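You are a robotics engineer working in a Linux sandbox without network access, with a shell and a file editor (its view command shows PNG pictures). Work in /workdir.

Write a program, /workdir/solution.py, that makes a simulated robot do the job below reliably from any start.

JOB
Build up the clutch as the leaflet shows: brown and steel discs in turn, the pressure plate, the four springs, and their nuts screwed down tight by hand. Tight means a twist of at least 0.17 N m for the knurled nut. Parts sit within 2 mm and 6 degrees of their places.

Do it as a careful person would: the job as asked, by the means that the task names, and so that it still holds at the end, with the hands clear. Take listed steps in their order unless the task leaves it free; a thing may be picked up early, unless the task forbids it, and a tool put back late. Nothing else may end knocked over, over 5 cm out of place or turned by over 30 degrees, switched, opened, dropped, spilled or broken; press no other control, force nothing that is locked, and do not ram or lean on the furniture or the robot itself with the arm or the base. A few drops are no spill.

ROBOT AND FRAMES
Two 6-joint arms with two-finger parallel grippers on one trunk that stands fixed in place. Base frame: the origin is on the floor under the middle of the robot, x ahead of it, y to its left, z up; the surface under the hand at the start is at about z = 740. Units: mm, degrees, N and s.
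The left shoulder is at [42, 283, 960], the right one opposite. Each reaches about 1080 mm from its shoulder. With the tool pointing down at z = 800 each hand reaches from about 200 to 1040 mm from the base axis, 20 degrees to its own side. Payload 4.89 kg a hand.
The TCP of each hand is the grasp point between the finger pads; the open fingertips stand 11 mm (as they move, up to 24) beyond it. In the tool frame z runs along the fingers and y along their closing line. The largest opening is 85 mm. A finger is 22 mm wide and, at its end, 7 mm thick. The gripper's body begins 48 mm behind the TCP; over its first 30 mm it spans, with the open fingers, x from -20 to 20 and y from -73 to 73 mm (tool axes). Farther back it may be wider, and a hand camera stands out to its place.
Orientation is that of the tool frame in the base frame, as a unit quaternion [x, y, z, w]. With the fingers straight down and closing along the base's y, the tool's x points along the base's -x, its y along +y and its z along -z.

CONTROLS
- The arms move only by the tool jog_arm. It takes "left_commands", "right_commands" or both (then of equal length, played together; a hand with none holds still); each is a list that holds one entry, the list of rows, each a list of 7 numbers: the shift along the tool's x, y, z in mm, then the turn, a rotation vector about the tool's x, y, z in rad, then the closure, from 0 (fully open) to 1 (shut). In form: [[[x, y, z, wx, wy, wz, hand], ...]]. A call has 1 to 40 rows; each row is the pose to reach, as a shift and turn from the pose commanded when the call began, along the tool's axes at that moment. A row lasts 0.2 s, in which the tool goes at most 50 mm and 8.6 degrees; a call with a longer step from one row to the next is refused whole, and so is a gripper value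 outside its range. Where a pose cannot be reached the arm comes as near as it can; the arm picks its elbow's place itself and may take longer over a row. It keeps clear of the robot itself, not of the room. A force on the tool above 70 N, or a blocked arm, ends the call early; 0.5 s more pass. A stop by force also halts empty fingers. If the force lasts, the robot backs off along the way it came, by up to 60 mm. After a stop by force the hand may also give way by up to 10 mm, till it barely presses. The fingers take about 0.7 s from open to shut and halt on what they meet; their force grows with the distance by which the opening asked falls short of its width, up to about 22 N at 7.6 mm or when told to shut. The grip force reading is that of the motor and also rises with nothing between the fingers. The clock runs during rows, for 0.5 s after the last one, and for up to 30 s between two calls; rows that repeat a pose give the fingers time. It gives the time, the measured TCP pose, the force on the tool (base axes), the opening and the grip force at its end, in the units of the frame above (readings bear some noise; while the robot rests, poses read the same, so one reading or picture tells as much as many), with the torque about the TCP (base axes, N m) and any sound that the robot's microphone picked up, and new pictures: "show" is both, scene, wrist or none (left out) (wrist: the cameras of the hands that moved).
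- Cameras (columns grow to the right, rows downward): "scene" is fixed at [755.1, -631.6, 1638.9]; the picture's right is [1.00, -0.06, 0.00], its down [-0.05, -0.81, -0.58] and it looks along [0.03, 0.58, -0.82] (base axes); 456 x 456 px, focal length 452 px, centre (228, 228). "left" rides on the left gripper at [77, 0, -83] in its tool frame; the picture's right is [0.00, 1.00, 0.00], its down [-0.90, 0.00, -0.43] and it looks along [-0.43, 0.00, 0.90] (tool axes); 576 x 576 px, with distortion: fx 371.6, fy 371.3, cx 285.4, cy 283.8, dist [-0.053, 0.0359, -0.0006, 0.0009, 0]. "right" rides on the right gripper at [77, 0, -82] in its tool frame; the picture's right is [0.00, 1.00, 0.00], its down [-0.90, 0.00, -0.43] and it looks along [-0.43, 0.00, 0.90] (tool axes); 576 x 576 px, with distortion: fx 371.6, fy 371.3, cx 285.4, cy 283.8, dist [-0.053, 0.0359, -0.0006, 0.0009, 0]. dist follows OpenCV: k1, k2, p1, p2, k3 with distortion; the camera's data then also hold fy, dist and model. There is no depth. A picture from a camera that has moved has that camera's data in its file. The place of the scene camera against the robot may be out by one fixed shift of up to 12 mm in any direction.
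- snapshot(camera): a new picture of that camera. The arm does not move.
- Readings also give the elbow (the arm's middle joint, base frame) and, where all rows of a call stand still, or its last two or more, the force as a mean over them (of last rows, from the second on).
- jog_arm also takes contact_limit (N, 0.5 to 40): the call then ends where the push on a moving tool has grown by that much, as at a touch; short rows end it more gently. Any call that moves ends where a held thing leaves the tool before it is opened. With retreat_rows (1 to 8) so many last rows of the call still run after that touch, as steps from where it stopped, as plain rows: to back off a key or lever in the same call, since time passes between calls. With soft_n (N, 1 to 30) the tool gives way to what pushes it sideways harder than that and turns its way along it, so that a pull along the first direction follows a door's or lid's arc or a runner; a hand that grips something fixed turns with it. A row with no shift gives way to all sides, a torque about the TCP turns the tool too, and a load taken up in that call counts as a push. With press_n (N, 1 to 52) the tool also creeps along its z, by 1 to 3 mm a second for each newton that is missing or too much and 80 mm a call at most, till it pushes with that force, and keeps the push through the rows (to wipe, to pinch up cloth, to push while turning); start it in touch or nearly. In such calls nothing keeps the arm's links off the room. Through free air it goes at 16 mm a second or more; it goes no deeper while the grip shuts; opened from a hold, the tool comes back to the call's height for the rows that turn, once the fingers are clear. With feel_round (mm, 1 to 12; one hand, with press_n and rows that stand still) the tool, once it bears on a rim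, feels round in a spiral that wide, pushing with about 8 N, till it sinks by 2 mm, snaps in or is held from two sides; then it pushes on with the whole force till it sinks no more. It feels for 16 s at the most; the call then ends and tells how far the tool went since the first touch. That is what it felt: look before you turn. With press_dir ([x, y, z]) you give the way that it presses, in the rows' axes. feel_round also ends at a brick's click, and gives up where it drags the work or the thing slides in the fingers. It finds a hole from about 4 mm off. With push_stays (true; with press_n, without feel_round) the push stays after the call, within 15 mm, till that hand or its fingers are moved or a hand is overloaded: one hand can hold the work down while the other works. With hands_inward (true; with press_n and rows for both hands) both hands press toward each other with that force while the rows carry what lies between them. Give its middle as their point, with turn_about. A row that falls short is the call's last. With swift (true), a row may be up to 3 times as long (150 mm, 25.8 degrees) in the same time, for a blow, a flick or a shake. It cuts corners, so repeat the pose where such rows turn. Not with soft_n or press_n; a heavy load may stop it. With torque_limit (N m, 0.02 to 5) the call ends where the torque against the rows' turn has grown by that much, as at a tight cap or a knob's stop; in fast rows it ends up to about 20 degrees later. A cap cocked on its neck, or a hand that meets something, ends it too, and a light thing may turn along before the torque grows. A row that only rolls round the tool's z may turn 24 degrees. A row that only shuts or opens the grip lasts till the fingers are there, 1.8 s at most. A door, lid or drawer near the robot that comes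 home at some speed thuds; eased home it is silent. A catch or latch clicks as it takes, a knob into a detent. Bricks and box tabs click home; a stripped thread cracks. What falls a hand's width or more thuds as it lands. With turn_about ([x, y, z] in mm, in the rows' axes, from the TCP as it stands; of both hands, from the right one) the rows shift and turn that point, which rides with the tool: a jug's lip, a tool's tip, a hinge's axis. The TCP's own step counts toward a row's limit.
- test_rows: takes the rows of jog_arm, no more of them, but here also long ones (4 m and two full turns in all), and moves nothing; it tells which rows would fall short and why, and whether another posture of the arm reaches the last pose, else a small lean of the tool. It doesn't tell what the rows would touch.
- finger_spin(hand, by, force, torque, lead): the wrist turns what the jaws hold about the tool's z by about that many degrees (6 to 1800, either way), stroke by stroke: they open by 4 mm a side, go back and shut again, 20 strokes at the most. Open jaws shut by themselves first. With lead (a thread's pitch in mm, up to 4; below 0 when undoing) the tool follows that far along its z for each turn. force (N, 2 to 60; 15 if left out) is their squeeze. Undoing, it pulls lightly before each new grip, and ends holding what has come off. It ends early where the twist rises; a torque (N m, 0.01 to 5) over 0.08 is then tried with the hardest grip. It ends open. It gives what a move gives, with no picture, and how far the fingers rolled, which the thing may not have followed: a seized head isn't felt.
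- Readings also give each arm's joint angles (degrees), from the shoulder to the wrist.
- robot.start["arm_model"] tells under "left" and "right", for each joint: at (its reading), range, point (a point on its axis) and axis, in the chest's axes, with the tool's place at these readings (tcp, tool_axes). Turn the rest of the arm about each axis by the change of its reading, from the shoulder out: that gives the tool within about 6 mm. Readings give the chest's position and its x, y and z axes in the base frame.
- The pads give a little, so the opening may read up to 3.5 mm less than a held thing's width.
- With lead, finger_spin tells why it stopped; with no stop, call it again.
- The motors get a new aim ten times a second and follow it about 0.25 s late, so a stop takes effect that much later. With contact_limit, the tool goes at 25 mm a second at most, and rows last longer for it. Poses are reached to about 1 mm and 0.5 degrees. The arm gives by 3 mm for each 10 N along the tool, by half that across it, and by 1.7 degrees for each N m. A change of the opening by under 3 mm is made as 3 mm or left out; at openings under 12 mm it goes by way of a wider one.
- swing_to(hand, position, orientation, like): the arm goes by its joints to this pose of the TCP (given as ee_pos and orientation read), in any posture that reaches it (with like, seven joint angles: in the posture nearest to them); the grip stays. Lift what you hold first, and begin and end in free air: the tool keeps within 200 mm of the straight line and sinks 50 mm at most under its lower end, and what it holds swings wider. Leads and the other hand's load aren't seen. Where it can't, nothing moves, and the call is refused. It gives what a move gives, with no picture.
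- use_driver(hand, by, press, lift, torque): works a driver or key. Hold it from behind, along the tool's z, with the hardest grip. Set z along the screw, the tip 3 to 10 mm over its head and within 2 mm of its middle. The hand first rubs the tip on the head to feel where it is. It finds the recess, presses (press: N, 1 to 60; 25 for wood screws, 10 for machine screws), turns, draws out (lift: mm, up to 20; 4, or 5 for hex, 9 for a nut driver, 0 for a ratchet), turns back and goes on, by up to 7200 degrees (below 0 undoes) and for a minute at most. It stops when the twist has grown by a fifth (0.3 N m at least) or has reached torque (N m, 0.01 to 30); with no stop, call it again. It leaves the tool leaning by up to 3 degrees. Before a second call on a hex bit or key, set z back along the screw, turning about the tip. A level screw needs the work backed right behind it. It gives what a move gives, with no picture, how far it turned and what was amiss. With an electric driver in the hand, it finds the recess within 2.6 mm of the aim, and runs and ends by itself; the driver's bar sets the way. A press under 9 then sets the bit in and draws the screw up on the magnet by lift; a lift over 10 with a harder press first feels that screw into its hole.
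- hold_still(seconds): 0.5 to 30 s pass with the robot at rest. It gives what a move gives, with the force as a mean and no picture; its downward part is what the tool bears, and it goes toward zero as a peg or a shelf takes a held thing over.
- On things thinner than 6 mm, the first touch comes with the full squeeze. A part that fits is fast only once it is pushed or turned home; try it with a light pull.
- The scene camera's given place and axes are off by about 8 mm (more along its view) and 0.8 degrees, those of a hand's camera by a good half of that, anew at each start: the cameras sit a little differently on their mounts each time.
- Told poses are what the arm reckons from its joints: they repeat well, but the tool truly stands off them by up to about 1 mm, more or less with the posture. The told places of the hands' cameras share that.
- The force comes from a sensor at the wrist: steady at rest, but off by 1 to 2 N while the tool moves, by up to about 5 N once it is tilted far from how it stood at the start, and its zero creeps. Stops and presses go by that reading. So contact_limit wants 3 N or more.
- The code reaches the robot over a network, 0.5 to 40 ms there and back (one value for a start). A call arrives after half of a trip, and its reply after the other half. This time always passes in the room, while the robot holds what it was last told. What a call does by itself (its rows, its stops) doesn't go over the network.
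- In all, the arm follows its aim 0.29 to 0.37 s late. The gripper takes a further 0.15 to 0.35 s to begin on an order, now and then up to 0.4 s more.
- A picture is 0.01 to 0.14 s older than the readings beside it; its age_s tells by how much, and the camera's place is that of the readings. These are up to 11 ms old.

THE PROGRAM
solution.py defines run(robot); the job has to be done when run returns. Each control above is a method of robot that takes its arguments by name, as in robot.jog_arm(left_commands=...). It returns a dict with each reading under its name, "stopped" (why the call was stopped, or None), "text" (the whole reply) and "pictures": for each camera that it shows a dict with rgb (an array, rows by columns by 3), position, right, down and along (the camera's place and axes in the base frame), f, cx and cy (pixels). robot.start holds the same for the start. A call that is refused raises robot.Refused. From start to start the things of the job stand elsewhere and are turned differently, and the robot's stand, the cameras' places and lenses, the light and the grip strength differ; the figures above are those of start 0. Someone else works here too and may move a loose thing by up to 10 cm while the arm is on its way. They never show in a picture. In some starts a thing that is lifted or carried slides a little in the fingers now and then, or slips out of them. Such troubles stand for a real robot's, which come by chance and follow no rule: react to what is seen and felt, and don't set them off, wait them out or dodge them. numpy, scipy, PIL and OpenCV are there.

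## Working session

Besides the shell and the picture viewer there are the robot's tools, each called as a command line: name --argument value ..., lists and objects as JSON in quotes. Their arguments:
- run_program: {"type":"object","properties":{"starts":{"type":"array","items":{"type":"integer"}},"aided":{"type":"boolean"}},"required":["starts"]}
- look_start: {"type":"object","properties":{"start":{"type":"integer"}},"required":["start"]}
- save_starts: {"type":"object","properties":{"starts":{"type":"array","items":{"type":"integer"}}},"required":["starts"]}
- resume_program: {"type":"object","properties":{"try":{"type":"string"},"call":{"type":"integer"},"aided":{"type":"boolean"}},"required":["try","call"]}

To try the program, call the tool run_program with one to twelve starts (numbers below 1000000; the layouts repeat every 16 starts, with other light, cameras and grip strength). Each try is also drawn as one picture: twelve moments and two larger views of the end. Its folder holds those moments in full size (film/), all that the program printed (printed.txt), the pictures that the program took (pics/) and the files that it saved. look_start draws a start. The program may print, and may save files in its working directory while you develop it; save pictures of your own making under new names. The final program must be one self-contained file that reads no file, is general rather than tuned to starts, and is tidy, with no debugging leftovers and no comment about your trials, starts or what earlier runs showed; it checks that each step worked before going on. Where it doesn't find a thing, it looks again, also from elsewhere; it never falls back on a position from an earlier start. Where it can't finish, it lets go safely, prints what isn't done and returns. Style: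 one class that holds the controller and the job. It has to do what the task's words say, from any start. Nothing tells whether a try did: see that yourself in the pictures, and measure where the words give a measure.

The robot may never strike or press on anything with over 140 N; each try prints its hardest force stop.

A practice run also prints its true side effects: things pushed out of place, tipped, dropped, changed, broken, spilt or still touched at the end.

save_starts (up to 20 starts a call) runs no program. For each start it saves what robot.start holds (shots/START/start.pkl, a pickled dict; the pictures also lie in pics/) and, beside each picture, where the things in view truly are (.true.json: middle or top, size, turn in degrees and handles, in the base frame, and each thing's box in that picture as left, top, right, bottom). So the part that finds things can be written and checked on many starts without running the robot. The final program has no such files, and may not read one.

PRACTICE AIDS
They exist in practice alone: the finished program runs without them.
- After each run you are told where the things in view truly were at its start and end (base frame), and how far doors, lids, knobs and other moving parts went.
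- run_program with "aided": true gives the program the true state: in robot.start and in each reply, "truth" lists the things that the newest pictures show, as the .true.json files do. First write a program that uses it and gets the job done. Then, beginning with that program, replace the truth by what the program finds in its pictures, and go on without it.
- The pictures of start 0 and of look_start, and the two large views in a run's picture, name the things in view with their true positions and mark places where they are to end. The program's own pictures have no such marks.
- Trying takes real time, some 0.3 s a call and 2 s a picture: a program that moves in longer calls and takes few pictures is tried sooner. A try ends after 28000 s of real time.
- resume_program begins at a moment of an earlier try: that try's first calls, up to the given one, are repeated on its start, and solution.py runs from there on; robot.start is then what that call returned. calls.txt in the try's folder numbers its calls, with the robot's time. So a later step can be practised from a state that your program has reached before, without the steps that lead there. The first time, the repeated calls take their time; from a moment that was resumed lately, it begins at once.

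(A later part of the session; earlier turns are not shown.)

```bash
cd /workdir; cat src/b_vision.py
```

```text
# ---------------------------------------------------------------- pictures

def camera_frame(picture):
    left, _, right = np.linalg.svd(np.array([picture["right"], picture["down"], picture["along"]]).T)
    return frame(left @ right, picture["position"])


def pixels(view, points):
    """Where points of the camera's frame show in the picture."""
    flat = points[..., :2] / np.maximum(points[..., 2:], 1.0)
    x, y = flat[..., 0], flat[..., 1]
    square = np.minimum(x * x + y * y, 1.5)
    k1, k2, p1, p2, k3 = view.dist
    gain = 1 + square * (k1 + square * (k2 + square * k3))
    return np.stack([x * gain + 2 * p1 * x * y + p2 * (square + 2 * x * x),
                     y * gain + 2 * p2 * x * y + p1 * (square + 2 * y * y)], -1) * view.focal + view.centre


def project(view, points):
    return pixels(view, apply(inv(view.camera), points))


def unproject(view, pixel, z):
    """The point at height z that shows at this pixel."""
    matrix = np.array([[view.focal[0], 0, view.centre[0]], [0, view.focal[1], view.centre[1]], [0, 0, 1]])
    flat = cv2.undistortPoints(np.array(pixel, float).reshape(1, 1, 2), matrix, view.dist)[0, 0]
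    way = view.camera[:3, :3] @ (*flat, 1)
    return view.camera[:3, 3] + way * (z - view.camera[2, 3]) / min(way[2], -1e-3)


def sample(layer, spots):
    spots = np.atleast_3d(spots).astype(np.float32) if spots.ndim == 3 else spots[None].astype(np.float32)
    return cv2.remap(layer, spots[..., 0], spots[..., 1], cv2.INTER_LINEAR)


def hull_mask(view, spots):
    mask = np.zeros(view.image.shape[:2], np.uint8)
    corners = cv2.convexHull(np.round(np.clip(spots, -2000, 2000) * 8).astype(np.int32))
    return cv2.fillConvexPoly(mask, corners, 1, shift=3)


def make_view(picture, tool, opening, mount, balance):
    """A hand camera's picture, freed of its colour cast and sorted into colours."""
    view = SimpleNamespace(image=(picture["rgb"] * balance).astype(np.float32), tool=tool, camera=tool @ mount,
                           opening=opening, focal=np.array([picture["f"], picture.get("fy", picture["f"])]),
                           centre=np.array([picture["cx"], picture["cy"]]),
                           dist=np.array(picture.get("dist", np.zeros(5)), float))
    blocks = gripper_blocks(opening) + [box((-20, 17), (-40, 40), (-48, -65))]
    gripper = np.max([hull_mask(view, pixels(view, apply(inv(mount), block))) for block in blocks], axis=0)
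    view.free = 1 - cv2.dilate(gripper, np.ones((7, 7), np.uint8)).astype(np.float32)
    view.free[:3] = view.free[-3:] = view.free[:, :3] = view.free[:, -3:] = 0
    smooth = cv2.GaussianBlur(view.image, (0, 0), 1.0).transpose(2, 0, 1)
    yellow = (smooth[1] - smooth[2]) / np.maximum(smooth[0] - smooth[2], 1)
    red, green, blue = np.log(smooth + 6)
    warm, light = red - blue, (red + green + blue) / 3
    bench = (warm < -0.12) & (view.free > 0)
    light -= np.median(light[bench] if bench.sum() > 5000 else light)
    colours = {"bench": bench & (light > -0.6),
               "dark": (light < -0.42) & (warm > -0.2) & (warm < 0.25),
               "steel": (light > -0.42) & (warm > -0.12) & (warm < 0.18),
               "brown": (warm > 0.18) & (warm < 0.9) & (red - green > 0.06),
               "spring": (green - blue > 0.3) & (yellow > 0.66),
               "nut": ((warm > 0.8) | (warm > 0.18) & (light > 0.3)) & (yellow < 0.62)}
    view.colour = {name: layer * view.free for name, layer in colours.items()}
    return view


def find_edges(view, spots, normals, mixes, reach):
    """How far along its normal an edge lies from each spot, and whether there is one."""
    steps = np.arange(-reach - 2, reach + 2.01, 0.5)
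    across = spots[:, None] + steps[:, None] * normals[:, None]
    along = (normals[:, ::-1] * (1, -1))[:, None]
    profile = sum(sample(view.image, across + k * along) for k in (-1, 0, 1)) / 3
    slope = 2 * gaussian_filter1d(profile, 1.5, axis=1, order=1, mode="nearest")
    strength = np.where(mixes.any(1)[:, None], np.einsum("nsc,nc->ns", slope, mixes), np.sqrt((slope ** 2).mean(2)))
    inner, offsets = strength[:, 1:-1], steps[1:-1]
    peaks = (inner >= strength[:, :-2]) & (inner > strength[:, 2:]) & (inner > 2.5) & (np.abs(offsets) <= reach)
    merit = peaks * np.sqrt(np.abs(inner)) * np.exp(-(offsets / reach) ** 2)
    rows, best = np.arange(len(spots)), merit.argmax(1)
    before, top, after = (strength[rows, best + k] for k in range(3))
    return offsets[best] + 0.25 * (before - after) / np.minimum(before - 2 * top + after, -1e-6), peaks.any(1)


def lay_over(view, rows, seen_at, masked=True):
    """The outline's rows that show in the picture, with their pixels and their normals there."""
    spots = pixels(view, apply(seen_at, rows[:, :3]))
    ways = pixels(view, apply(seen_at, rows[:, :3] + 0.5 * rows[:, 3:6])) - spots
    lengths = norm(ways, axis=1)
    shown = lengths > 0.15
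    if masked and len(rows):
        shown &= sample(view.free, spots)[0] > 0.99
    return rows[shown], spots[shown], ways[shown, ::-1] * (1, -1) / lengths[shown, None]


def fit(terms, spread, reaches):
    """Finds the unknowns that lay outlines on the edges of pictures.

    A term is a view, a function from the eye to an outline, a function from the unknowns to the outline's
    pose before the camera, and whether the gripper may hide it. The unknowns are near zero, within their
    spread. Returns them, the share of the points that lie on an edge, and the number of points in view.
    """
    spread = np.maximum(np.array(spread, float), 1e-6)
    unknowns, share, count = np.zeros(len(spread)), 0.0, 0
    for reach in reaches:
        misses, slopes, count = [], [], 0
        for view, outline, seen_at, masked in terms:
            pose = seen_at(unknowns)
            rows, spots, normals = lay_over(view, outline(inv(pose)[:3, 3]), pose, masked)
            count += len(rows)
            if len(rows):
                offsets, found = find_edges(view, spots, normals, rows[:, 6:], reach)
                moved = [pixels(view, apply(seen_at(unknowns + step), rows[found, :3])) - spots[found]
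                         for step in 1e-4 * np.eye(len(spread))]
                slopes.append(1e4 * np.einsum("knc,nc->nk", moved, normals[found]))
                misses.append(offsets[found])
        if count < 8:
            return unknowns, 0.0, count
        misses, slopes, change = np.concatenate(misses), np.vstack(slopes), np.zeros(len(spread))
        for _ in range(6):
            weights = 1 / (1 + ((slopes @ change - misses) / (reach / 4)) ** 2)
            change = np.linalg.solve(slopes.T @ (slopes * weights[:, None]) + np.diag(spread ** -2),
                                     slopes.T @ (weights * misses) - unknowns / spread ** 2)
        unknowns = unknowns + change
        share = (np.abs(slopes @ change - misses) < 1.0).sum() / count
    return unknowns, share, count


def fit_pose(views, outline, guess, spread, reaches, masked=True):
    """The pose near the guess at which an outline fits these views, and the share of it that fits."""
    terms = [(view, outline, lambda x, back=inv(view.camera): back @ nudged(guess, x), masked) for view in views]
    change, share, count = fit(terms, spread, reaches)
    return nudged(guess, change), share * min(1.0, count / 20)


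def map_points(z):
    cells = np.stack(np.meshgrid(*map(np.arange, MAP_SHAPE), indexing="ij"), -1)
    return np.dstack([MAP_ORIGIN + CELL * cells, np.full(MAP_SHAPE, z)])


def ring_mean(layer, seen, inner, outer, cell=CELL):
    """The mean of a map's seen cells in a ring about each cell, and the share of the ring that was seen."""
    cells = np.arange(-int(outer / cell), int(outer / cell) + 1) * cell
    radius = np.hypot(*np.meshgrid(cells, cells))
    kernel = ((radius >= inner) & (radius <= outer)).astype(np.float32)
    total, share = (cv2.filter2D(each, -1, kernel / kernel.sum(), borderType=cv2.BORDER_CONSTANT)
                    for each in (layer, seen))
    return total / np.maximum(share, 0.05), share


def ring_score(layer, seen, body, voids, cell=CELL):
    """How well a map's layer fills one ring about each cell and is missing from others."""
    score, share = ring_mean(layer, seen, *body, cell)
    return (score - sum(ring_mean(layer, seen, *void, cell)[0] for void in voids)) * (share >= 0.55)


def round_things(view, z, least, colour, body, voids):
    """The places at height z about which a colour fills one ring and is missing from others."""
    points = map_points(z)
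    spots = project(view, points)
    score = ring_score(sample(view.colour[colour], spots), sample(view.free, spots), body, voids)
    places = []
    while score.max() > least:
        places.append(points[np.unravel_index(score.argmax(), MAP_SHAPE)])
        score[norm(points - places[-1], axis=2) < 55] = 0
    return places


def best_yaw(view, kind, pose):
    """The pose turned about its axis so that tabs, teeth or holes lie where the picture shows them."""
    period, radii, z = {"brown": (30, (69.5, 71, 72), 3), "steel": (30, (50.7, 51.5, 52.3), 2),
                        "plate": (90, (24, 33, 35, 37, 46), PLATE_FACE)}[kind]
    points = np.array([arc(radius, z, 360)[:, :3] for radius in radii])
    spots = project(view, apply(pose, points))
    seen = sample(view.free, spots) > 0.99
    value = sample(view.image, spots) @ (LIGHT if kind == "plate" else NOT_BENCH)
    if not seen.any():
        return pose
    value = np.clip(value, *np.percentile(value[seen], (10, 90)))
    wave = ((value - value[seen].mean()) * seen) @ np.exp(2j * np.pi * (np.arange(360) + 0.5) / period)
    return pose @ frame(turn("z", np.angle(wave.sum()) * period / (2 * np.pi) - (45 if kind == "plate" else 0)))


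def fit_large(view, kind, guess, leeway=10.0):
    """The pose of a disc or the plate that lies within the leeway of the guess, turned any way."""
    scale = view.focal[0] / apart(view.camera, guess)
    reaches = np.maximum(3, scale * leeway * np.array([1, 0.8, 0.6, 0.45, 0.3]))
    pose, _ = fit_pose([view], lambda eye: RIMS[kind], guess, (10, 10, 2, 0.04, 0.04, 0), reaches)
    return fit_pose([view], lambda eye: part_outline(kind, eye), best_yaw(view, kind, pose),
                    (5, 5, 5, 0.1, 0.1, 0.1), (6, 5, 4, 3, 2, 2))


def find_large(view, kind, bench):
    """The poses of the discs of one kind, or of the plate, that lie on the bench or its rails."""
    if kind == "plate":
        places, z = round_things(view, bench + PLATE_FACE, 0.55, *FACES[kind]), bench
    else:
        places, z = round_things(view, bench + 11, 0.35, *FACES[kind]), bench + 9
    fits = [fit_large(view, kind, frame(None, (*place[:2], z))) for place in places]
    return [pose for pose, share in fits if share > 0.6 and abs(pose[2, 3] - z) < 25]


def face_layers(view, kind, known):
    """Where a view shows the face of a flat part and where it could, leaving out the discs at known poses."""
    free, layer = view.free.copy(), view.colour[FACES[kind][0]]
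    for pose in known:
        rims = [project(view, apply(pose, arc(radius, HEIGHT[kind], 36)[:, :3])) for radius in (69, 51)]
        cv2.fillPoly(free, np.int32(np.clip(rims, -2000, 2000)), 0)
    if kind == "steel":
        slope = np.hypot(*np.gradient(np.log(cv2.GaussianBlur(view.image.mean(2), (0, 0), 1.2) + 6)))
        layer = layer * (slope < 0.004 + 1.5 * np.median(slope))
    return np.dstack([layer * free, free]).astype(np.float32)


def find_astray(views, kind, place, known):
    """The pose of a flat part that lies at any slant near a place on the bench and is not a known one, or None."""
    cell = 4.0
    steps = np.arange(-50, 51) * cell
    grid = box(steps, steps, (0,)).reshape(len(steps), len(steps), 3)
    layers = [face_layers(view, kind, known) for view in views]
    slants = [turn("z", yaw) @ turn("y", tilt) for tilt in range(0, 73, 12)
              for yaw in np.linspace(0, 360, 1 + int(30 * np.sin(np.radians(tilt))), endpoint=False)]
    guesses = []
    for slant in slants:
        for height in range(0, 161, 14):
            points = apply(frame(slant, place + (0, 0, 50)) @ frame(None, (0, 0, height - 56)), grid)
            shown = np.mean([sample(layer, project(view, points)) for view, layer in zip(views, layers)], axis=0)
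            score = ring_score(shown[..., 0], shown[..., 1], *FACES[kind][1:], cell)
            score *= np.abs(points[..., 2] - place[2] - 50) < 70
            guesses.append((score.max(), frame(slant, points[np.unravel_index(score.argmax(), score.shape)])))
    fits = []
    for score, guess in sorted(guesses, key=lambda each: -each[0])[:8]:
        pose, _ = fit_pose(views, lambda eye: unsigned(RIMS[kind]), guess @ frame(None, (0, 0, -RIMS[kind][0, 2])),
                           (10, 10, 10, 0.2, 0.2, 0), (12, 9, 7, 5, 4, 3))
        if score > 0.33 and all(apart(pose, other) > 8 for other in known):
            fits += [fit_pose(views, lambda eye: part_outline(kind, eye, False), best_yaw(view, kind, pose),
                              (5, 5, 5, 0.1, 0.1, 0.1), (5, 4, 3, 2, 2)) for view in views]
    pose, share = max(fits, key=lambda each: each[1], default=(None, 0))
    return pose if share > 0.55 else None


def small_hull(view, kind, pose):
    return hull_mask(view, project(view, apply(pose, rim_points(kind))))


def without(view, things):
    """The view with what these springs or nuts cover marked as unseen."""
    free = view.free.copy()
    for thing in things:
        free[cv2.dilate(small_hull(view, thing.kind, thing.pose), np.ones((5, 5), np.uint8)) > 0] = 0
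    return SimpleNamespace(**{**vars(view), "free": free, "colour": {key: layer * free for key, layer in view.colour.items()}})


def find_small(view, kind, floor):
    """The poses of the springs or nuts that stand or lie at the height of the floor."""
    layer = cv2.morphologyEx((view.colour[kind] > 0).astype(np.uint8), cv2.MORPH_CLOSE, np.ones((3, 3), np.uint8))
    radius, height = RADIUS[kind], HEIGHT[kind]
    poses = []
    for contour in cv2.findContours(layer, cv2.RETR_EXTERNAL, cv2.CHAIN_APPROX_NONE)[0]:
        if len(contour) < 20:
            continue
        blob = cv2.dilate(hull_mask(view, contour[:, 0]), np.ones((3, 3), np.uint8)) * (view.free > 0)
        pixel = np.argwhere(blob).mean(0)[::-1]
        guesses = [frame(None, unproject(view, pixel, floor + height / 2) - (0, 0, height / 2))]
        guesses += [frame(turn("z", yaw) @ turn("y", 90), unproject(view, pixel, floor + radius))
                    @ frame(None, (0, 0, -height / 2)) for yaw in range(0, 180, 15)]
        hulls = [small_hull(view, kind, guess) * (view.free > 0) for guess in guesses]
        overlaps = np.array([(hull & blob).sum() / (hull | blob).sum() for hull in hulls])
        if overlaps.max() < 0.55:
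            continue
        fits = []
        for index, spread in ((0, (5, 5, 0.05, 0, 0, 0)), (1 + overlaps[1:].argmax(), (0.05, 5, 5, 0.2, 0, 0))):
            pose, share = fit_pose([view], lambda eye: small_outline(kind, eye), guesses[index], spread, (6, 4, 3, 2))
            hull = small_hull(view, kind, pose) * (view.free > 0)
            overlap = (hull & blob).sum() / (hull | blob).sum()
            fits.append((overlap + 0.5 * share + (0.1 if index == 0 else 0), overlap, pose))
        _, overlap, pose = max(fits, key=lambda each: each[0])
        if overlap > 0.7:
            poses.append(pose)
    return poses


def find_mount(view, told):
    """Where the camera sits in the tool frame, from the open finger pads in its picture."""
    rows = pad_outline(view.opening)
    _, _, normals = lay_over(view, rows, inv(told), masked=False)
    grey = cv2.GaussianBlur(view.image.mean(2), (0, 0), 2.0)
    slopes = [cv2.Sobel(grey, -1, dx, 1 - dx) for dx in (1, 0)]
    steps = np.arange(-12, 12.1, 0.8)
    shifts = box(steps, steps, steps)
    spots = pixels(view, apply(inv(told), rows[:, :3]) - shifts[:, None])
    across = sum(sample(slope, spots) * normals[:, axis] for axis, slope in enumerate(slopes))
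    sign = rows[:, 6:].sum(1)
    merit = np.clip(np.where(sign == 0, np.abs(across), across * sign), -80, 80).sum(1)
    guess = told @ frame(None, shifts[merit.argmax()])
    change, share, _ = fit([(view, lambda eye: rows, lambda x: inv(nudged(guess, x)), False)],
                           (5, 5, 5, 0.02, 0.02, 0.02), (5, 4, 3, 2, 2))
    return nudged(guess, change), share


def find_balance(view, mount):
    """The gains of red, green and blue that make the light sides of the fingers grey."""
    half, tip = view.opening / 2, fingertip(view.opening)
    side = box((11,), half + np.linspace(2.5, 5.5, 5), tip - np.linspace(4, 34, 30))
    white = np.median(sample(view.image, pixels(view, apply(inv(mount), np.vstack([side, side * (1, -1, 1)]))))[0], 0)
    return white.mean() / np.maximum(white, 1)


def find_jig(view, bench):
    """The places where the basket may stand, the likeliest first."""
    places = round_things(view, bench + 55, 0.45, "steel", (0, 62), [(98, 112)])
    sides = [project(view, place + arc(125, -55, 36)[:, :3]) for place in places]
    return [frame(None, (*place[:2], bench)) for place, spots in zip(places, sides)
            if sample(view.colour["bench"], spots).sum() > 0.7 * sample(view.free, spots).sum()]


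def fit_jig(view, guess):
    """The jig's pose from a picture taken above it, given its place within two centimetres."""
    shifts = box(np.arange(-20, 20.1, 0.8), np.arange(-20, 20.1, 0.8), (0,))
    grey = cv2.GaussianBlur(view.image.mean(2), (0, 0), 1.0)
    merit = sum(weight * sample(grey, project(view, apply(guess, arc(radius, z, 24)[:, :3] + shifts[:, None]))).mean(1)
                for weight, radius, z in ((1, 5, 59), (-1.5, 10, 56), (0.5, 20, 50)))
    centred = guess @ frame(None, shifts[merit.argmax()])
    fits = [fit_pose([view], jig_outline, centred @ frame(turn("z", yaw)), (2, 2, 1, 0, 0, 0.05), (5, 3, 2))
            for yaw in range(-45, 45, 5)]
    return fit_pose([view], jig_outline, max(fits, key=lambda each: each[1])[0], (2, 2, 2, 0, 0, 0.05), (4, 3, 2, 2))


def calibrate(views, mount, jig):
    """Refines the camera's mount and the jig's pose, and finds how far the fingers stand off the told TCP."""
    def offset(x):
        return frame(None, (x[6], x[7], 0))

    def placed(x):
        return nudged(jig, (*x[8:11], 0, 0, x[11]))

    terms = [(view, jig_outline, lambda x, tool=view.tool: inv(tool @ offset(x) @ nudged(mount, x)) @ placed(x), True)
             for view in views]
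    terms += [(view, lambda eye, view=view: pad_outline(view.opening), lambda x: inv(nudged(mount, x)), False)
              for view in views]
    found, share, _ = fit(terms, (2, 2, 2, 0.01, 0.01, 0.01, 1, 1, 3, 3, 3, 0.02), (6, 5, 4, 3, 2, 2))
    return nudged(mount, found), offset(found), placed(found), share


def colour_share(view, colour, points):
    """The share of these points at which a colour shows, of those that are in view; a half if none is."""
    spots = project(view, points)
    return (sample(view.colour[colour], spots).sum() + 0.5) / (sample(view.free, spots).sum() + 1)


def behind_posts(view, jig, pose):
    """Whether a place shows in the picture where the basket's posts do."""
    way = apply(inv(jig), np.linspace(pose[:3, 3], view.camera[:3, 3], 80))
    return bool(((norm(way[:, :2], axis=1) < 60) & (way[:, 2] < STUD_TOP + 10)).any())


def outdated(thing, view, seen):
    """Whether a view shows a known thing anew, or the bare bench in its place."""
    if any(other.kind == thing.kind and apart(other.pose, thing.pose) < 1.5 * RADIUS[thing.kind] for other in seen):
        return True
    body = arc(WALL_MIDDLE.get(thing.kind, RADIUS[thing.kind] / 2), 2, 24)[:, :3]
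    return colour_share(view, "bench", apply(thing.pose, body)) > 0.7


def fit_closer(view, thing, far_view):
    """The pose of a thing from close by, or None. A small one may stand higher than the far view took it to."""
    kind, guesses = thing.kind, [thing.pose]
    spread = (2, 2, 1, 0.01, 0.01, 0.03)
    if kind in SMALL:
        spread = (2, 2, 0.05, 0, 0, 0) if tilt_of(thing.pose) < 45 else (0.05, 2, 2, 0.1, 0, 0)
        if far_view:
            way = far_view.camera[:3, 3] - thing.pose[:3, 3]
            guesses.append(frame(None, way * (RAIL_TOP - 1) / way[2]) @ thing.pose)
    fits = [fit_pose([view], lambda eye: part_outline(kind, eye, far_view is not None), guess, spread, (8, 5, 3, 2))
            for guess in guesses]
    pose, share = max(fits, key=lambda each: each[1] + (0.15 if each is fits[0] else 0))
    return pose if share > 0.5 else None


def fit_held(view, kind, held, slack):
    """The pose in the tool frame of a held part that may have slid or drooped, and the share of it that fits.

    The pads fix it along the closing line; slack is how far it may be off in the ways that gravity doesn't move it.
    """
    grip = frame(None, (0, 0, fingertip(WIDTH[kind]) - 4))
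    before = inv(view.camera) @ view.tool
    if kind in DISCS:
        spread = (slack, slack, 1.5, 0.05, 0.02, slack / 60)
        starts = [(0, 0, 0, np.radians(droop) * np.sign(held[1, 3]), 0, 0) for droop in (0, 3, 6, 9, 12, 15, -3)]
    else:
        spread = (slack, slack, 2, slack / 40, 0.05, 0.1 if kind == "plate" else 0)
        starts = [(0, 0, drop, 0, 0, 0) for drop in (0, 3, 6, 9, 12, 15)]

    fits = []
    for start in starts + [(shift, 0, 0, 0, 0, 0) for shift in (-8, -4, 4, 8)]:
        def pose(x, start=start):
            return nudged(grip, np.add(x, start)) @ inv(grip) @ held

        term = view, lambda eye: part_outline(kind, eye, False), lambda x: before @ pose(x), kind not in SMALL
        change, share, _ = fit([term], spread, (6, 4, 3, 2, 2))
        fits.append((pose(change), share))
    return max(fits, key=lambda each: each[1] + (0.03 if each is fits[0] else 0))


def find_in_basket(view, kind, jig, seat):
    """The pose of a disc or the plate that lies in or on the basket, or None. Its seat is that high."""
    eye = apply(inv(jig), view.camera[:3, 3])
    if kind == "brown":
        def lining(pose):
            shown = LINING[in_sight(apply(inv(jig) @ pose, LINING[:, :3]), eye, in_jig)]
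            return fit_pose([view], lambda eye: shown, pose, (4, 4, 6, 0.08, 0.08, 0), (10, 8, 6, 4, 3, 2))

        fits = [lining(raised(jig, height)) for height in (seat, (seat + BASKET_TOP) / 2, BASKET_TOP)]
        pose, share = lining(max(fits, key=lambda each: each[1])[0])
        if share > 0.5 and pose[2, 3] < jig[2, 3] + HUB_TOP:
            return pose
    places = [(0, 0, height) for height in (seat + 4, HUB_TOP, BASKET_TOP, 82, POST_TOP, STUD_TOP)]
    places += [*arc(8, BASKET_TOP - 2, 8)[:, :3]]
    fits = [fit_large(view, kind, jig @ frame(None, place), 6) for place in places]
    pose, share = max(fits, key=lambda each: each[1])
    if share > 0.6:
        return pose
    ring = np.vstack([arc(radius, seat, 120)[:, :3] for radius in range(56, 67, 2)])
    covered = colour_share(view, "brown", apply(jig, ring[in_sight(ring, eye, in_jig)])) < 0.02
    return raised(jig, seat) if kind == "steel" and covered else None


def height_on_post(view, kind, foot, heights):
    """How high over the foot of a post a spring or a nut sits on it, or None if none does."""
    fits = [fit_pose([view], lambda eye: small_outline(kind, eye), raised(foot, height),
                     (0.3, 0.3, 4, 0, 0, 0), (8, 6, 4, 3, 2), masked=False) for height in heights]
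    pose, share = max(fits, key=lambda each: each[1])
    top = apply(pose, arc(RADIUS[kind] - 2, HEIGHT[kind] - 1, 24)[:, :3])
    return pose[2, 3] - foot[2, 3] if share > 0.4 and colour_share(view, kind, top) > 0.5 else None
```

```bash
cd /workdir; sed -n 1,330p src/c_robot.py
```

```text
# ---------------------------------------------------------------- the robot and its job

class ClutchBuilder:
    TRAVEL = 180.0
    MAX_STRETCH, MAX_ROLL = 812.0, 160.0
    PARK = {"left": (560, 520, 1080), "right": (560, -520, 1080)}
    LOOKOUTS = {"left": ((720, 400, 1130), (720, 80, 1130)), "right": ((720, -380, 1130), (720, -100, 1130))}
    SURVEYS = (((0, 0, 0), 0), ((-60, 130, 0), 40), ((60, -130, -60), -30), ((-120, 0, 40), 0))

    # Heights: of the fingertips over a part's underside, and of the underside over the bench when the part
    # hovers over its place, how low it is then taken, and how low it has to get to be let go.
    GRIP_HEIGHT = {"brown": -5.0, "steel": -5.0, "plate": 13.0, "spring": 13.0, "nut": 1.5}
    HOVER = {"brown": BASKET_TOP + 0.5, "steel": BASKET_TOP + 5.5, "plate": 112.0, "spring": 112.0, "nut": 112.0}
    LOWERING = {"plate": (57.0, 67.0), "spring": (78.0, 88.0), "nut": (102.0, 107.0)}

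    # The twist asked for a nut, N m. Where the fingers slip before it is reached, the next one is asked.
    TORQUES = (0.26, 0.23, 0.205, 0.185)

    def __init__(self, robot):
        self.robot = robot
        self.reading = robot.start
        self.shoulder = {hand: np.add(robot.start["chest position"], robot.start["arm_model"][hand]["point"][0])
                         for hand in HANDS}
        self.closure = dict.fromkeys(HANDS, 0.0)
        self.offset = {hand: np.eye(4) for hand in HANDS}
        self.mount, self.balance = {}, {}
        self.bench = 740.0
        self.bare = np.zeros(MAP_SHAPE, np.float32)
        self.jig = None
        self.things, self.vacated, self.tried, self.mounted = [], [], [], []
        self.load = None
        self.trouble = None
        self.torques = self.TORQUES

    # ------------------------------------------------------------ moving

    def tool(self, hand):
        rotation = Rotation.from_quat(self.reading[hand + "_orientation"]).as_matrix()
        return frame(rotation, self.reading[hand + "_ee_pos"]) @ self.offset[hand]

    def opening(self, hand):
        return self.reading[hand + "_opening"]

    def posture(self, hand, pose):
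        """The arm's stretch from shoulder to wrist, its heading and the roll of its last joint."""
        side = 133.0 if hand == "left" else -133.0
        wrist = pose[:3, 3] - 242 * pose[:3, 2] - self.shoulder[hand]
        heading = np.arctan2(wrist[1], wrist[0]) + np.arcsin(side / np.hypot(*wrist[:2]))
        normal = np.array([-np.sin(heading), np.cos(heading), 0])
        link = np.cross(pose[:3, 2], normal)
        link /= norm(link)
        roll = np.arctan2(link @ pose[:3, 1] * -1, link @ pose[:3, 0] * -1)
        return norm(wrist + side * normal - 100 * link), np.degrees(heading), np.degrees(roll)

    def strain(self, hand, pose, lift):
        """How awkward it is to reach a pose from that far above; infinite where the arm cannot."""
        stretch, _, roll = self.posture(hand, raised(pose, lift))
        stretch = max(stretch, self.posture(hand, pose)[0])
        if stretch > self.MAX_STRETCH or abs(roll) > self.MAX_ROLL:
            return np.inf
        return abs(roll) / 30 + max(0.0, stretch - 795) / 4

    def within_reach(self, hand, pose):
        """The pose, drawn towards the shoulder as far as the arm needs."""
        pose = pose.copy()
        while (excess := self.posture(hand, pose)[0] - self.MAX_STRETCH - 2) > 0:
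            inwards = self.shoulder[hand][:2] - pose[:2, 3]
            pose[:2, 3] += inwards / norm(inwards) * (excess + 0.2)
        return pose

    def path(self, hand, start, end, pace):
        """Poses from start to end, turning the way round that the last joint allows."""
        ends = []
        for pose in (start, end):
            axis = np.cross(DOWN[2], pose[:3, 2])
            lean = axis * np.arccos(np.clip(-pose[2, 2], -1, 1)) / max(norm(axis), 1e-9)
            heading = self.posture(hand, pose)[1]
            yaw = yaw_of(Rotation.from_rotvec(-lean).as_matrix() @ pose[:3, :3] @ DOWN)
            ends.append(np.r_[pose[:3, 3], lean, heading + wrap(yaw - heading)])
        change = ends[1] - ends[0]
        count = max(1, norm(change[:3]) / pace, (np.degrees(norm(change[3:6])) + abs(change[6])) / 7.5)
        return [self.within_reach(hand, frame(Rotation.from_rotvec(each[3:6]).as_matrix() @ turn("z", each[6]) @ DOWN,
                                              each[:3]))
                for each in np.linspace(ends[0], ends[1], int(np.ceil(count)) + 1)[1:]]

    def row(self, hand, pose):
        step = self.offset[hand] @ inv(self.tool(hand)) @ pose @ inv(self.offset[hand])
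        return [*map(float, step[:3, 3]), *map(float, Rotation.from_matrix(step[:3, :3]).as_rotvec()),
                self.closure[hand]]

    def jog(self, hand, rows, **options):
        """Plays rows; tells whether they ran to their end."""
        self.reading = self.robot.jog_arm(**{hand + "_commands": [rows]}, **options)
        return not self.reading["stopped"]

    def move(self, hand, *targets, pace=40.0, **options):
        """Goes through poses on straight lines; tells whether nothing stopped the hand."""
        ends = [self.tool(hand), *targets]
        poses = [pose for start, end in zip(ends, ends[1:]) for pose in self.path(hand, start, end, pace)]
        while poses:
            rows = []
            while poses and len(rows) < 38 and angle_between(self.tool(hand), poses[0]) < 160:
                rows.append(self.row(hand, poses.pop(0)))
            if not self.jog(hand, rows + rows[-1:], **options):
                return False
        return True

    def settle(self, hand, target, tolerance=0.35):
        """Takes out what error remains. The joints stick on small steps, so each try comes anew from one side."""
        for _ in range(4):
            error = self.tool(hand)[:3, 3] - target[:3, 3]
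            if norm(error * (1, 1, 0.5)) < tolerance and angle_between(self.tool(hand), target) < 0.45:
                break
            self.move(hand, frame(None, (-1.5, 1.5, 2)) @ target, target, pace=10)

    def travel(self, hand, target, pace=40.0):
        """Goes up, over everything on the bench, and down to a pose."""
        start = self.tool(hand)
        over = [raised(pose, max(0.0, self.bench + self.TRAVEL - pose[2, 3])) for pose in (start, target)]
        return self.move(hand, *over, target, pace=pace)

    def open_to(self, hand, opening):
        self.closure[hand] = float(np.clip(1 - opening / 85, 0, 1))
        self.jog(hand, [[0.0] * 6 + [self.closure[hand]]] * 3)

    def park(self, hand):
        target = tool_frame(self.PARK[hand])
        if apart(self.tool(hand), target) > 10:
            self.travel(hand, target)

    def take_turn(self, hand):
        self.park("right" if hand == "left" else "left")

    # ------------------------------------------------------------ looking

    def look(self, hand):
        picture = self.robot.snapshot(camera=hand)["pictures"][hand]
        seen = picture, self.tool(hand), self.opening(hand)
        if hand not in self.mount:
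            told = inv(self.tool(hand)) @ camera_frame(picture)
            view = make_view(*seen, told, np.ones(3))
            mount, share = find_mount(view, told)
            self.mount[hand] = mount if share > 0.6 else told
            self.balance[hand] = find_balance(view, self.mount[hand])
        return make_view(*seen, self.mount[hand], self.balance[hand])

    def look_from(self, hand, pose):
        self.take_turn(hand)
        self.travel(hand, pose)
        if self.closure[hand]:
            self.open_to(hand, 85)
        return self.look(hand)

    def inspect(self, yaw=-25):
        """A view of the whole basket."""
        return self.look_from("left", tool_frame(self.jig[:3, 3] + (-20, 10, 160), yaw))

    def off_jig(self, pose):
        return norm(pose[:2, 3] - self.jig[:2, 3])

    def take_stock(self, view):
        """Brings the list of loose parts and the map of the bare bench up to date; returns the parts seen."""
        seen = [part(kind, pose) for kind in RADIUS
                for pose in (find_small if kind in SMALL else find_large)(view, kind, self.bench)
                if min(norm(pose[:2, 3] - each[:2]) for each in self.shoulder.values()) < 1020 + RADIUS[kind]]
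        if self.jig is not None:
            seen = [thing for thing in seen if self.off_jig(thing.pose) > 80
                    and not (thing.kind in SMALL and behind_posts(view, self.jig, thing.pose))]
        self.things = [thing for thing in self.things if not outdated(thing, view, seen)] + seen
        spots = project(view, map_points(self.bench))
        self.bare = np.where(sample(view.free, spots) > 0.99, sample(view.colour["bench"], spots), self.bare)
        return seen

    def survey(self, shift, yaw):
        views = []
        for hand in reversed(HANDS):
            for place in self.LOOKOUTS[hand]:
                views.append(self.look_from(hand, tool_frame(np.add(place, shift), yaw)))
                self.take_stock(views[-1])
        return views

    def stock(self, kind):
        """The loose parts of a kind; where none is known, the bench is searched."""
        for survey in (None, *self.SURVEYS):
            if survey:
                self.survey(*survey)
            things = [thing for thing in self.things if thing.kind == kind]
            if things:
                return things
        raise RuntimeError(f"no {NAMES[kind]} was found")

    def find_again(self, hand, thing):
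        """Looks at a thing from above; returns the view and the nearest thing of its kind in it, if any."""
        self.forget(thing)
        for height, yaw in ((200, 0), (330, 40)):
            view = self.look_from(hand, tool_frame((thing.pose[0, 3] - 20, thing.pose[1, 3], self.bench + height), yaw))
            alike = [other for other in self.take_stock(view)
                     if other.kind == thing.kind and apart(other.pose, thing.pose) < 130]
            if alike:
                break
        return view, min(alike, key=lambda other: apart(other.pose, thing.pose), default=None)

    def forget(self, *things):
        self.things = [thing for thing in self.things if all(thing is not other for other in things)]

    def missing(self, kind):
        return sum(thing.kind == kind for thing in self.things) + self.mounted.count(kind) < COUNT[kind]

    def trace(self, kind):
        """The pose of a flat part that was let go or lost; None if it lies plainly on the bench or isn't seen."""
        for yaw in (-25, 20):
            pose = find_in_basket(self.inspect(yaw), kind, self.jig, self.seat_height())
            if pose is not None:
                return pose
        for place in [self.jig] + ([] if self.trouble is None else [self.trouble]):
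            x, y = place[:2, 3]
            views = [self.look_from("left" if y > -200 else "right", tool_frame((x - 30, y, self.bench + height), yaw))
                     for height, yaw in ((300, 30), (230, -30))]
            self.take_stock(views[0])
            known = [thing.pose for thing in self.things if thing.kind == kind]
            pose = find_astray(views, kind, np.array([x, y, self.bench]), known)
            if pose is not None or not self.missing(kind):
                return pose
        return None

    def locate_jig(self):
        """Finds the basket and, from all round it, measures its pose and the left hand's camera."""
        for survey in self.SURVEYS:
            for guess in [place for view in self.survey(*survey)[::-1] for place in find_jig(view, self.bench)][:3]:
                view = self.look_from("left", tool_frame(guess[:3, 3] + (-15, 0, self.TRAVEL)))
                jig, share = fit_jig(view, guess)
                if share < 0.5:
                    continue
                views = []
                for yaw in (-25, -135, -80, 30, 110):
                    self.move("left", tool_frame(jig[:3, 3] + (-20, 10, 160), yaw))
                    views.append(self.look("left"))
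                mount, offset, jig, share = calibrate(views, self.mount["left"], jig)
                if share > 0.6:
                    self.mount["left"], self.offset["left"] = mount, self.offset["left"] @ offset
                    self.jig, self.bench = jig, jig[2, 3]
                    return
        raise RuntimeError("the basket was not found")

    # ------------------------------------------------------------ planning

    def obstacles(self, target=None):
        """Upright cylinders round the jig and the loose parts other than the target."""
        rows = [(0, 0, 80, 37), (0, 0, 68, HUB_TOP)]
        rows += [(x, y, 3.1, BASKET_TOP) for x, y in arc(71, 0, 72)[:, :2]]
        rows += [(x, y, 13, RAIL_TOP) for x, y in around(4, line((72, -72, 0), (72, 60, 0), 12))[:, :2]]
        rows += [(*post, *size) for post in POSTS for size in ((6.3, POST_TOP), (3.2, STUD_TOP))]
        rows += [(0, 0, 13, self.seat_height() + HEIGHT["plate"])] * self.mounted.count("plate")
        rows = [(*apply(self.jig, (x, y, 0))[:2], radius, self.bench + top) for x, y, radius, top in rows]
        for thing in self.things + self.on_posts():
            if thing is not target:
                rims = apply(thing.pose, rim_points(thing.kind))
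                middle = rims.mean(0)
                rows.append((*middle[:2], norm(rims[:, :2] - middle[:2], axis=1).max(), rims[:, 2].max()))
        return np.array(rows)

    def seat_height(self):
        """How high the discs in the basket reach."""
        return FLANGE + 0.3 + sum(HEIGHT[kind] for kind in self.mounted if kind in DISCS)

    def on_posts(self):
        """The springs and nuts that are in their places."""
        return [part(kind, self.jig @ frame(None, (*post, height)))
                for kind, height in (("spring", NUT_SEAT - HEIGHT["spring"]), ("nut", NUT_SEAT))
                for post in POSTS[:self.mounted.count(kind)]]

    def grasps(self, thing):
        """The poses in which the tool can hold a thing, each with a cost."""
        kind, tip = thing.kind, fingertip(WIDTH[thing.kind])
        if kind in DISCS:
            wall = [tool_frame((WALL_MIDDLE[kind], 0, 0), yaw, lean) @ frame(turn("x", skew))
                    @ frame(None, (0, 0, -self.GRIP_HEIGHT[kind] - 0.19 * lean))
                    for yaw in (-90, 90) for lean in range(0, 41, 8) for skew in (0, -5, 5, -10, 10, -15, 15)]
            spots = [(thing.pose @ frame(turn("z", angle)) @ spot, 3 * tilt_of(spot))
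                     for angle in range(0, 360, 30) for spot in wall]
        elif kind in SMALL and tilt_of(thing.pose) > 45:
            middle, along = middle_of(kind, thing.pose), np.degrees(np.arctan2(*thing.pose[1::-1, 2]))
            spots = [(frame(turn("z", along + yaw), middle) @ tool_frame((-np.sign(lean) * shift, 0, 0), 0, lean)
                      @ frame(None, (0, 0, 5)), cost + shift)
                     for yaw in (0, 180) for lean, cost in ((-45, 0), (45, 25), (-20, 100), (20, 100), (3, 100))
                     for shift in np.linspace(0, HEIGHT[kind] / 2 + 3, 4)]
        else:
            shifts = box((0, -7, 7), (0,), (0, HEIGHT[kind] - self.GRIP_HEIGHT[kind] - 6.5))
            spots = [(thing.pose @ frame(turn("z", yaw), (0, 0, self.GRIP_HEIGHT[kind] + 0.19 * lean))
                      @ tool_frame(shift, 0, lean), lean / 2 + 2 * norm(shift))
                     for yaw in range(0, 360, 15) for lean in (0, 3, 5, 7, 9, 12, 16, 20, 25)
                     for shift in (shifts if thing.astray and kind in SMALL else shifts[:1])]
        for spot, cost in spots:
            floor = apply(thing.pose, rim_points(kind))[:, 2].min() + 0.5
            if kind in DISCS:
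                floor = self.bench + (HUB_TOP + 1.5 if self.off_jig(spot) < 80 else -2.5)
            rise = max(0.0, floor - apply(spot, box((-11, 11), (-18, 18), (0,)))[:, 2].min())
            if rise < 5:
                yield raised(spot, rise) @ frame(None, (0, 0, -tip)), cost + rise

    def best_goal(self, hand, held, site):
        """The least awkward pose of the tool that brings a held thing to one of a site's seats, and its cost."""
        best = np.inf, None
        for goal in (seat @ inv(held) for seat in site.seats):
            cost = self.strain(hand, goal, site.lift) if goal[2, 2] < 0 and tilt_of(goal) < site.lean else np.inf
            if cost < best[0]:
                best = min(best, (cost + site.cost(goal), goal), key=lambda each: each[0])
        return best

    def crowding(self, pose, kind, obstacles):
        """What it costs to have the hand, opened for this kind, among obstacles."""
        cloud = gripper_cloud(GAPE[kind])
        points = apply(pose, cloud)
        gap = min(clearance(points, obstacles), points[cloud[:, 2] < -10, 2].min() - self.bench)
        return np.inf if gap < 1.5 else max(0.0, 12 - gap) ** 2 / 5

    def best_grasp(self, hand, thing, site=None, view=None):
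        """The best pose to take a thing in so that it can go on to a site, and its cost."""
        obstacles, options = self.obstacles(thing), []
        soles = box(np.linspace(-14, 14, 8), (-26, -22, -18, -15, -13, 13, 15, 18, 22, 26), (fingertip(20) - 2,))
        for grasp, cost in self.grasps(thing):
            cost += self.strain(hand, grasp, 20)
            if cost < np.inf:
                cost += self.crowding(grasp, thing.kind, obstacles) + angle_between(grasp, self.tool(hand)) / 90
                if view and apply(grasp, soles)[:, 2].min() < self.bench + RAIL_TOP + 1:
                    cost += 30 * (1 - colour_share(view, "bench", apply(grasp, soles)))
                cost += sum(10 for old in self.tried if apart(old, grasp) < 8 and angle_between(old, grasp) < 10)
                options.append((cost, grasp))
```

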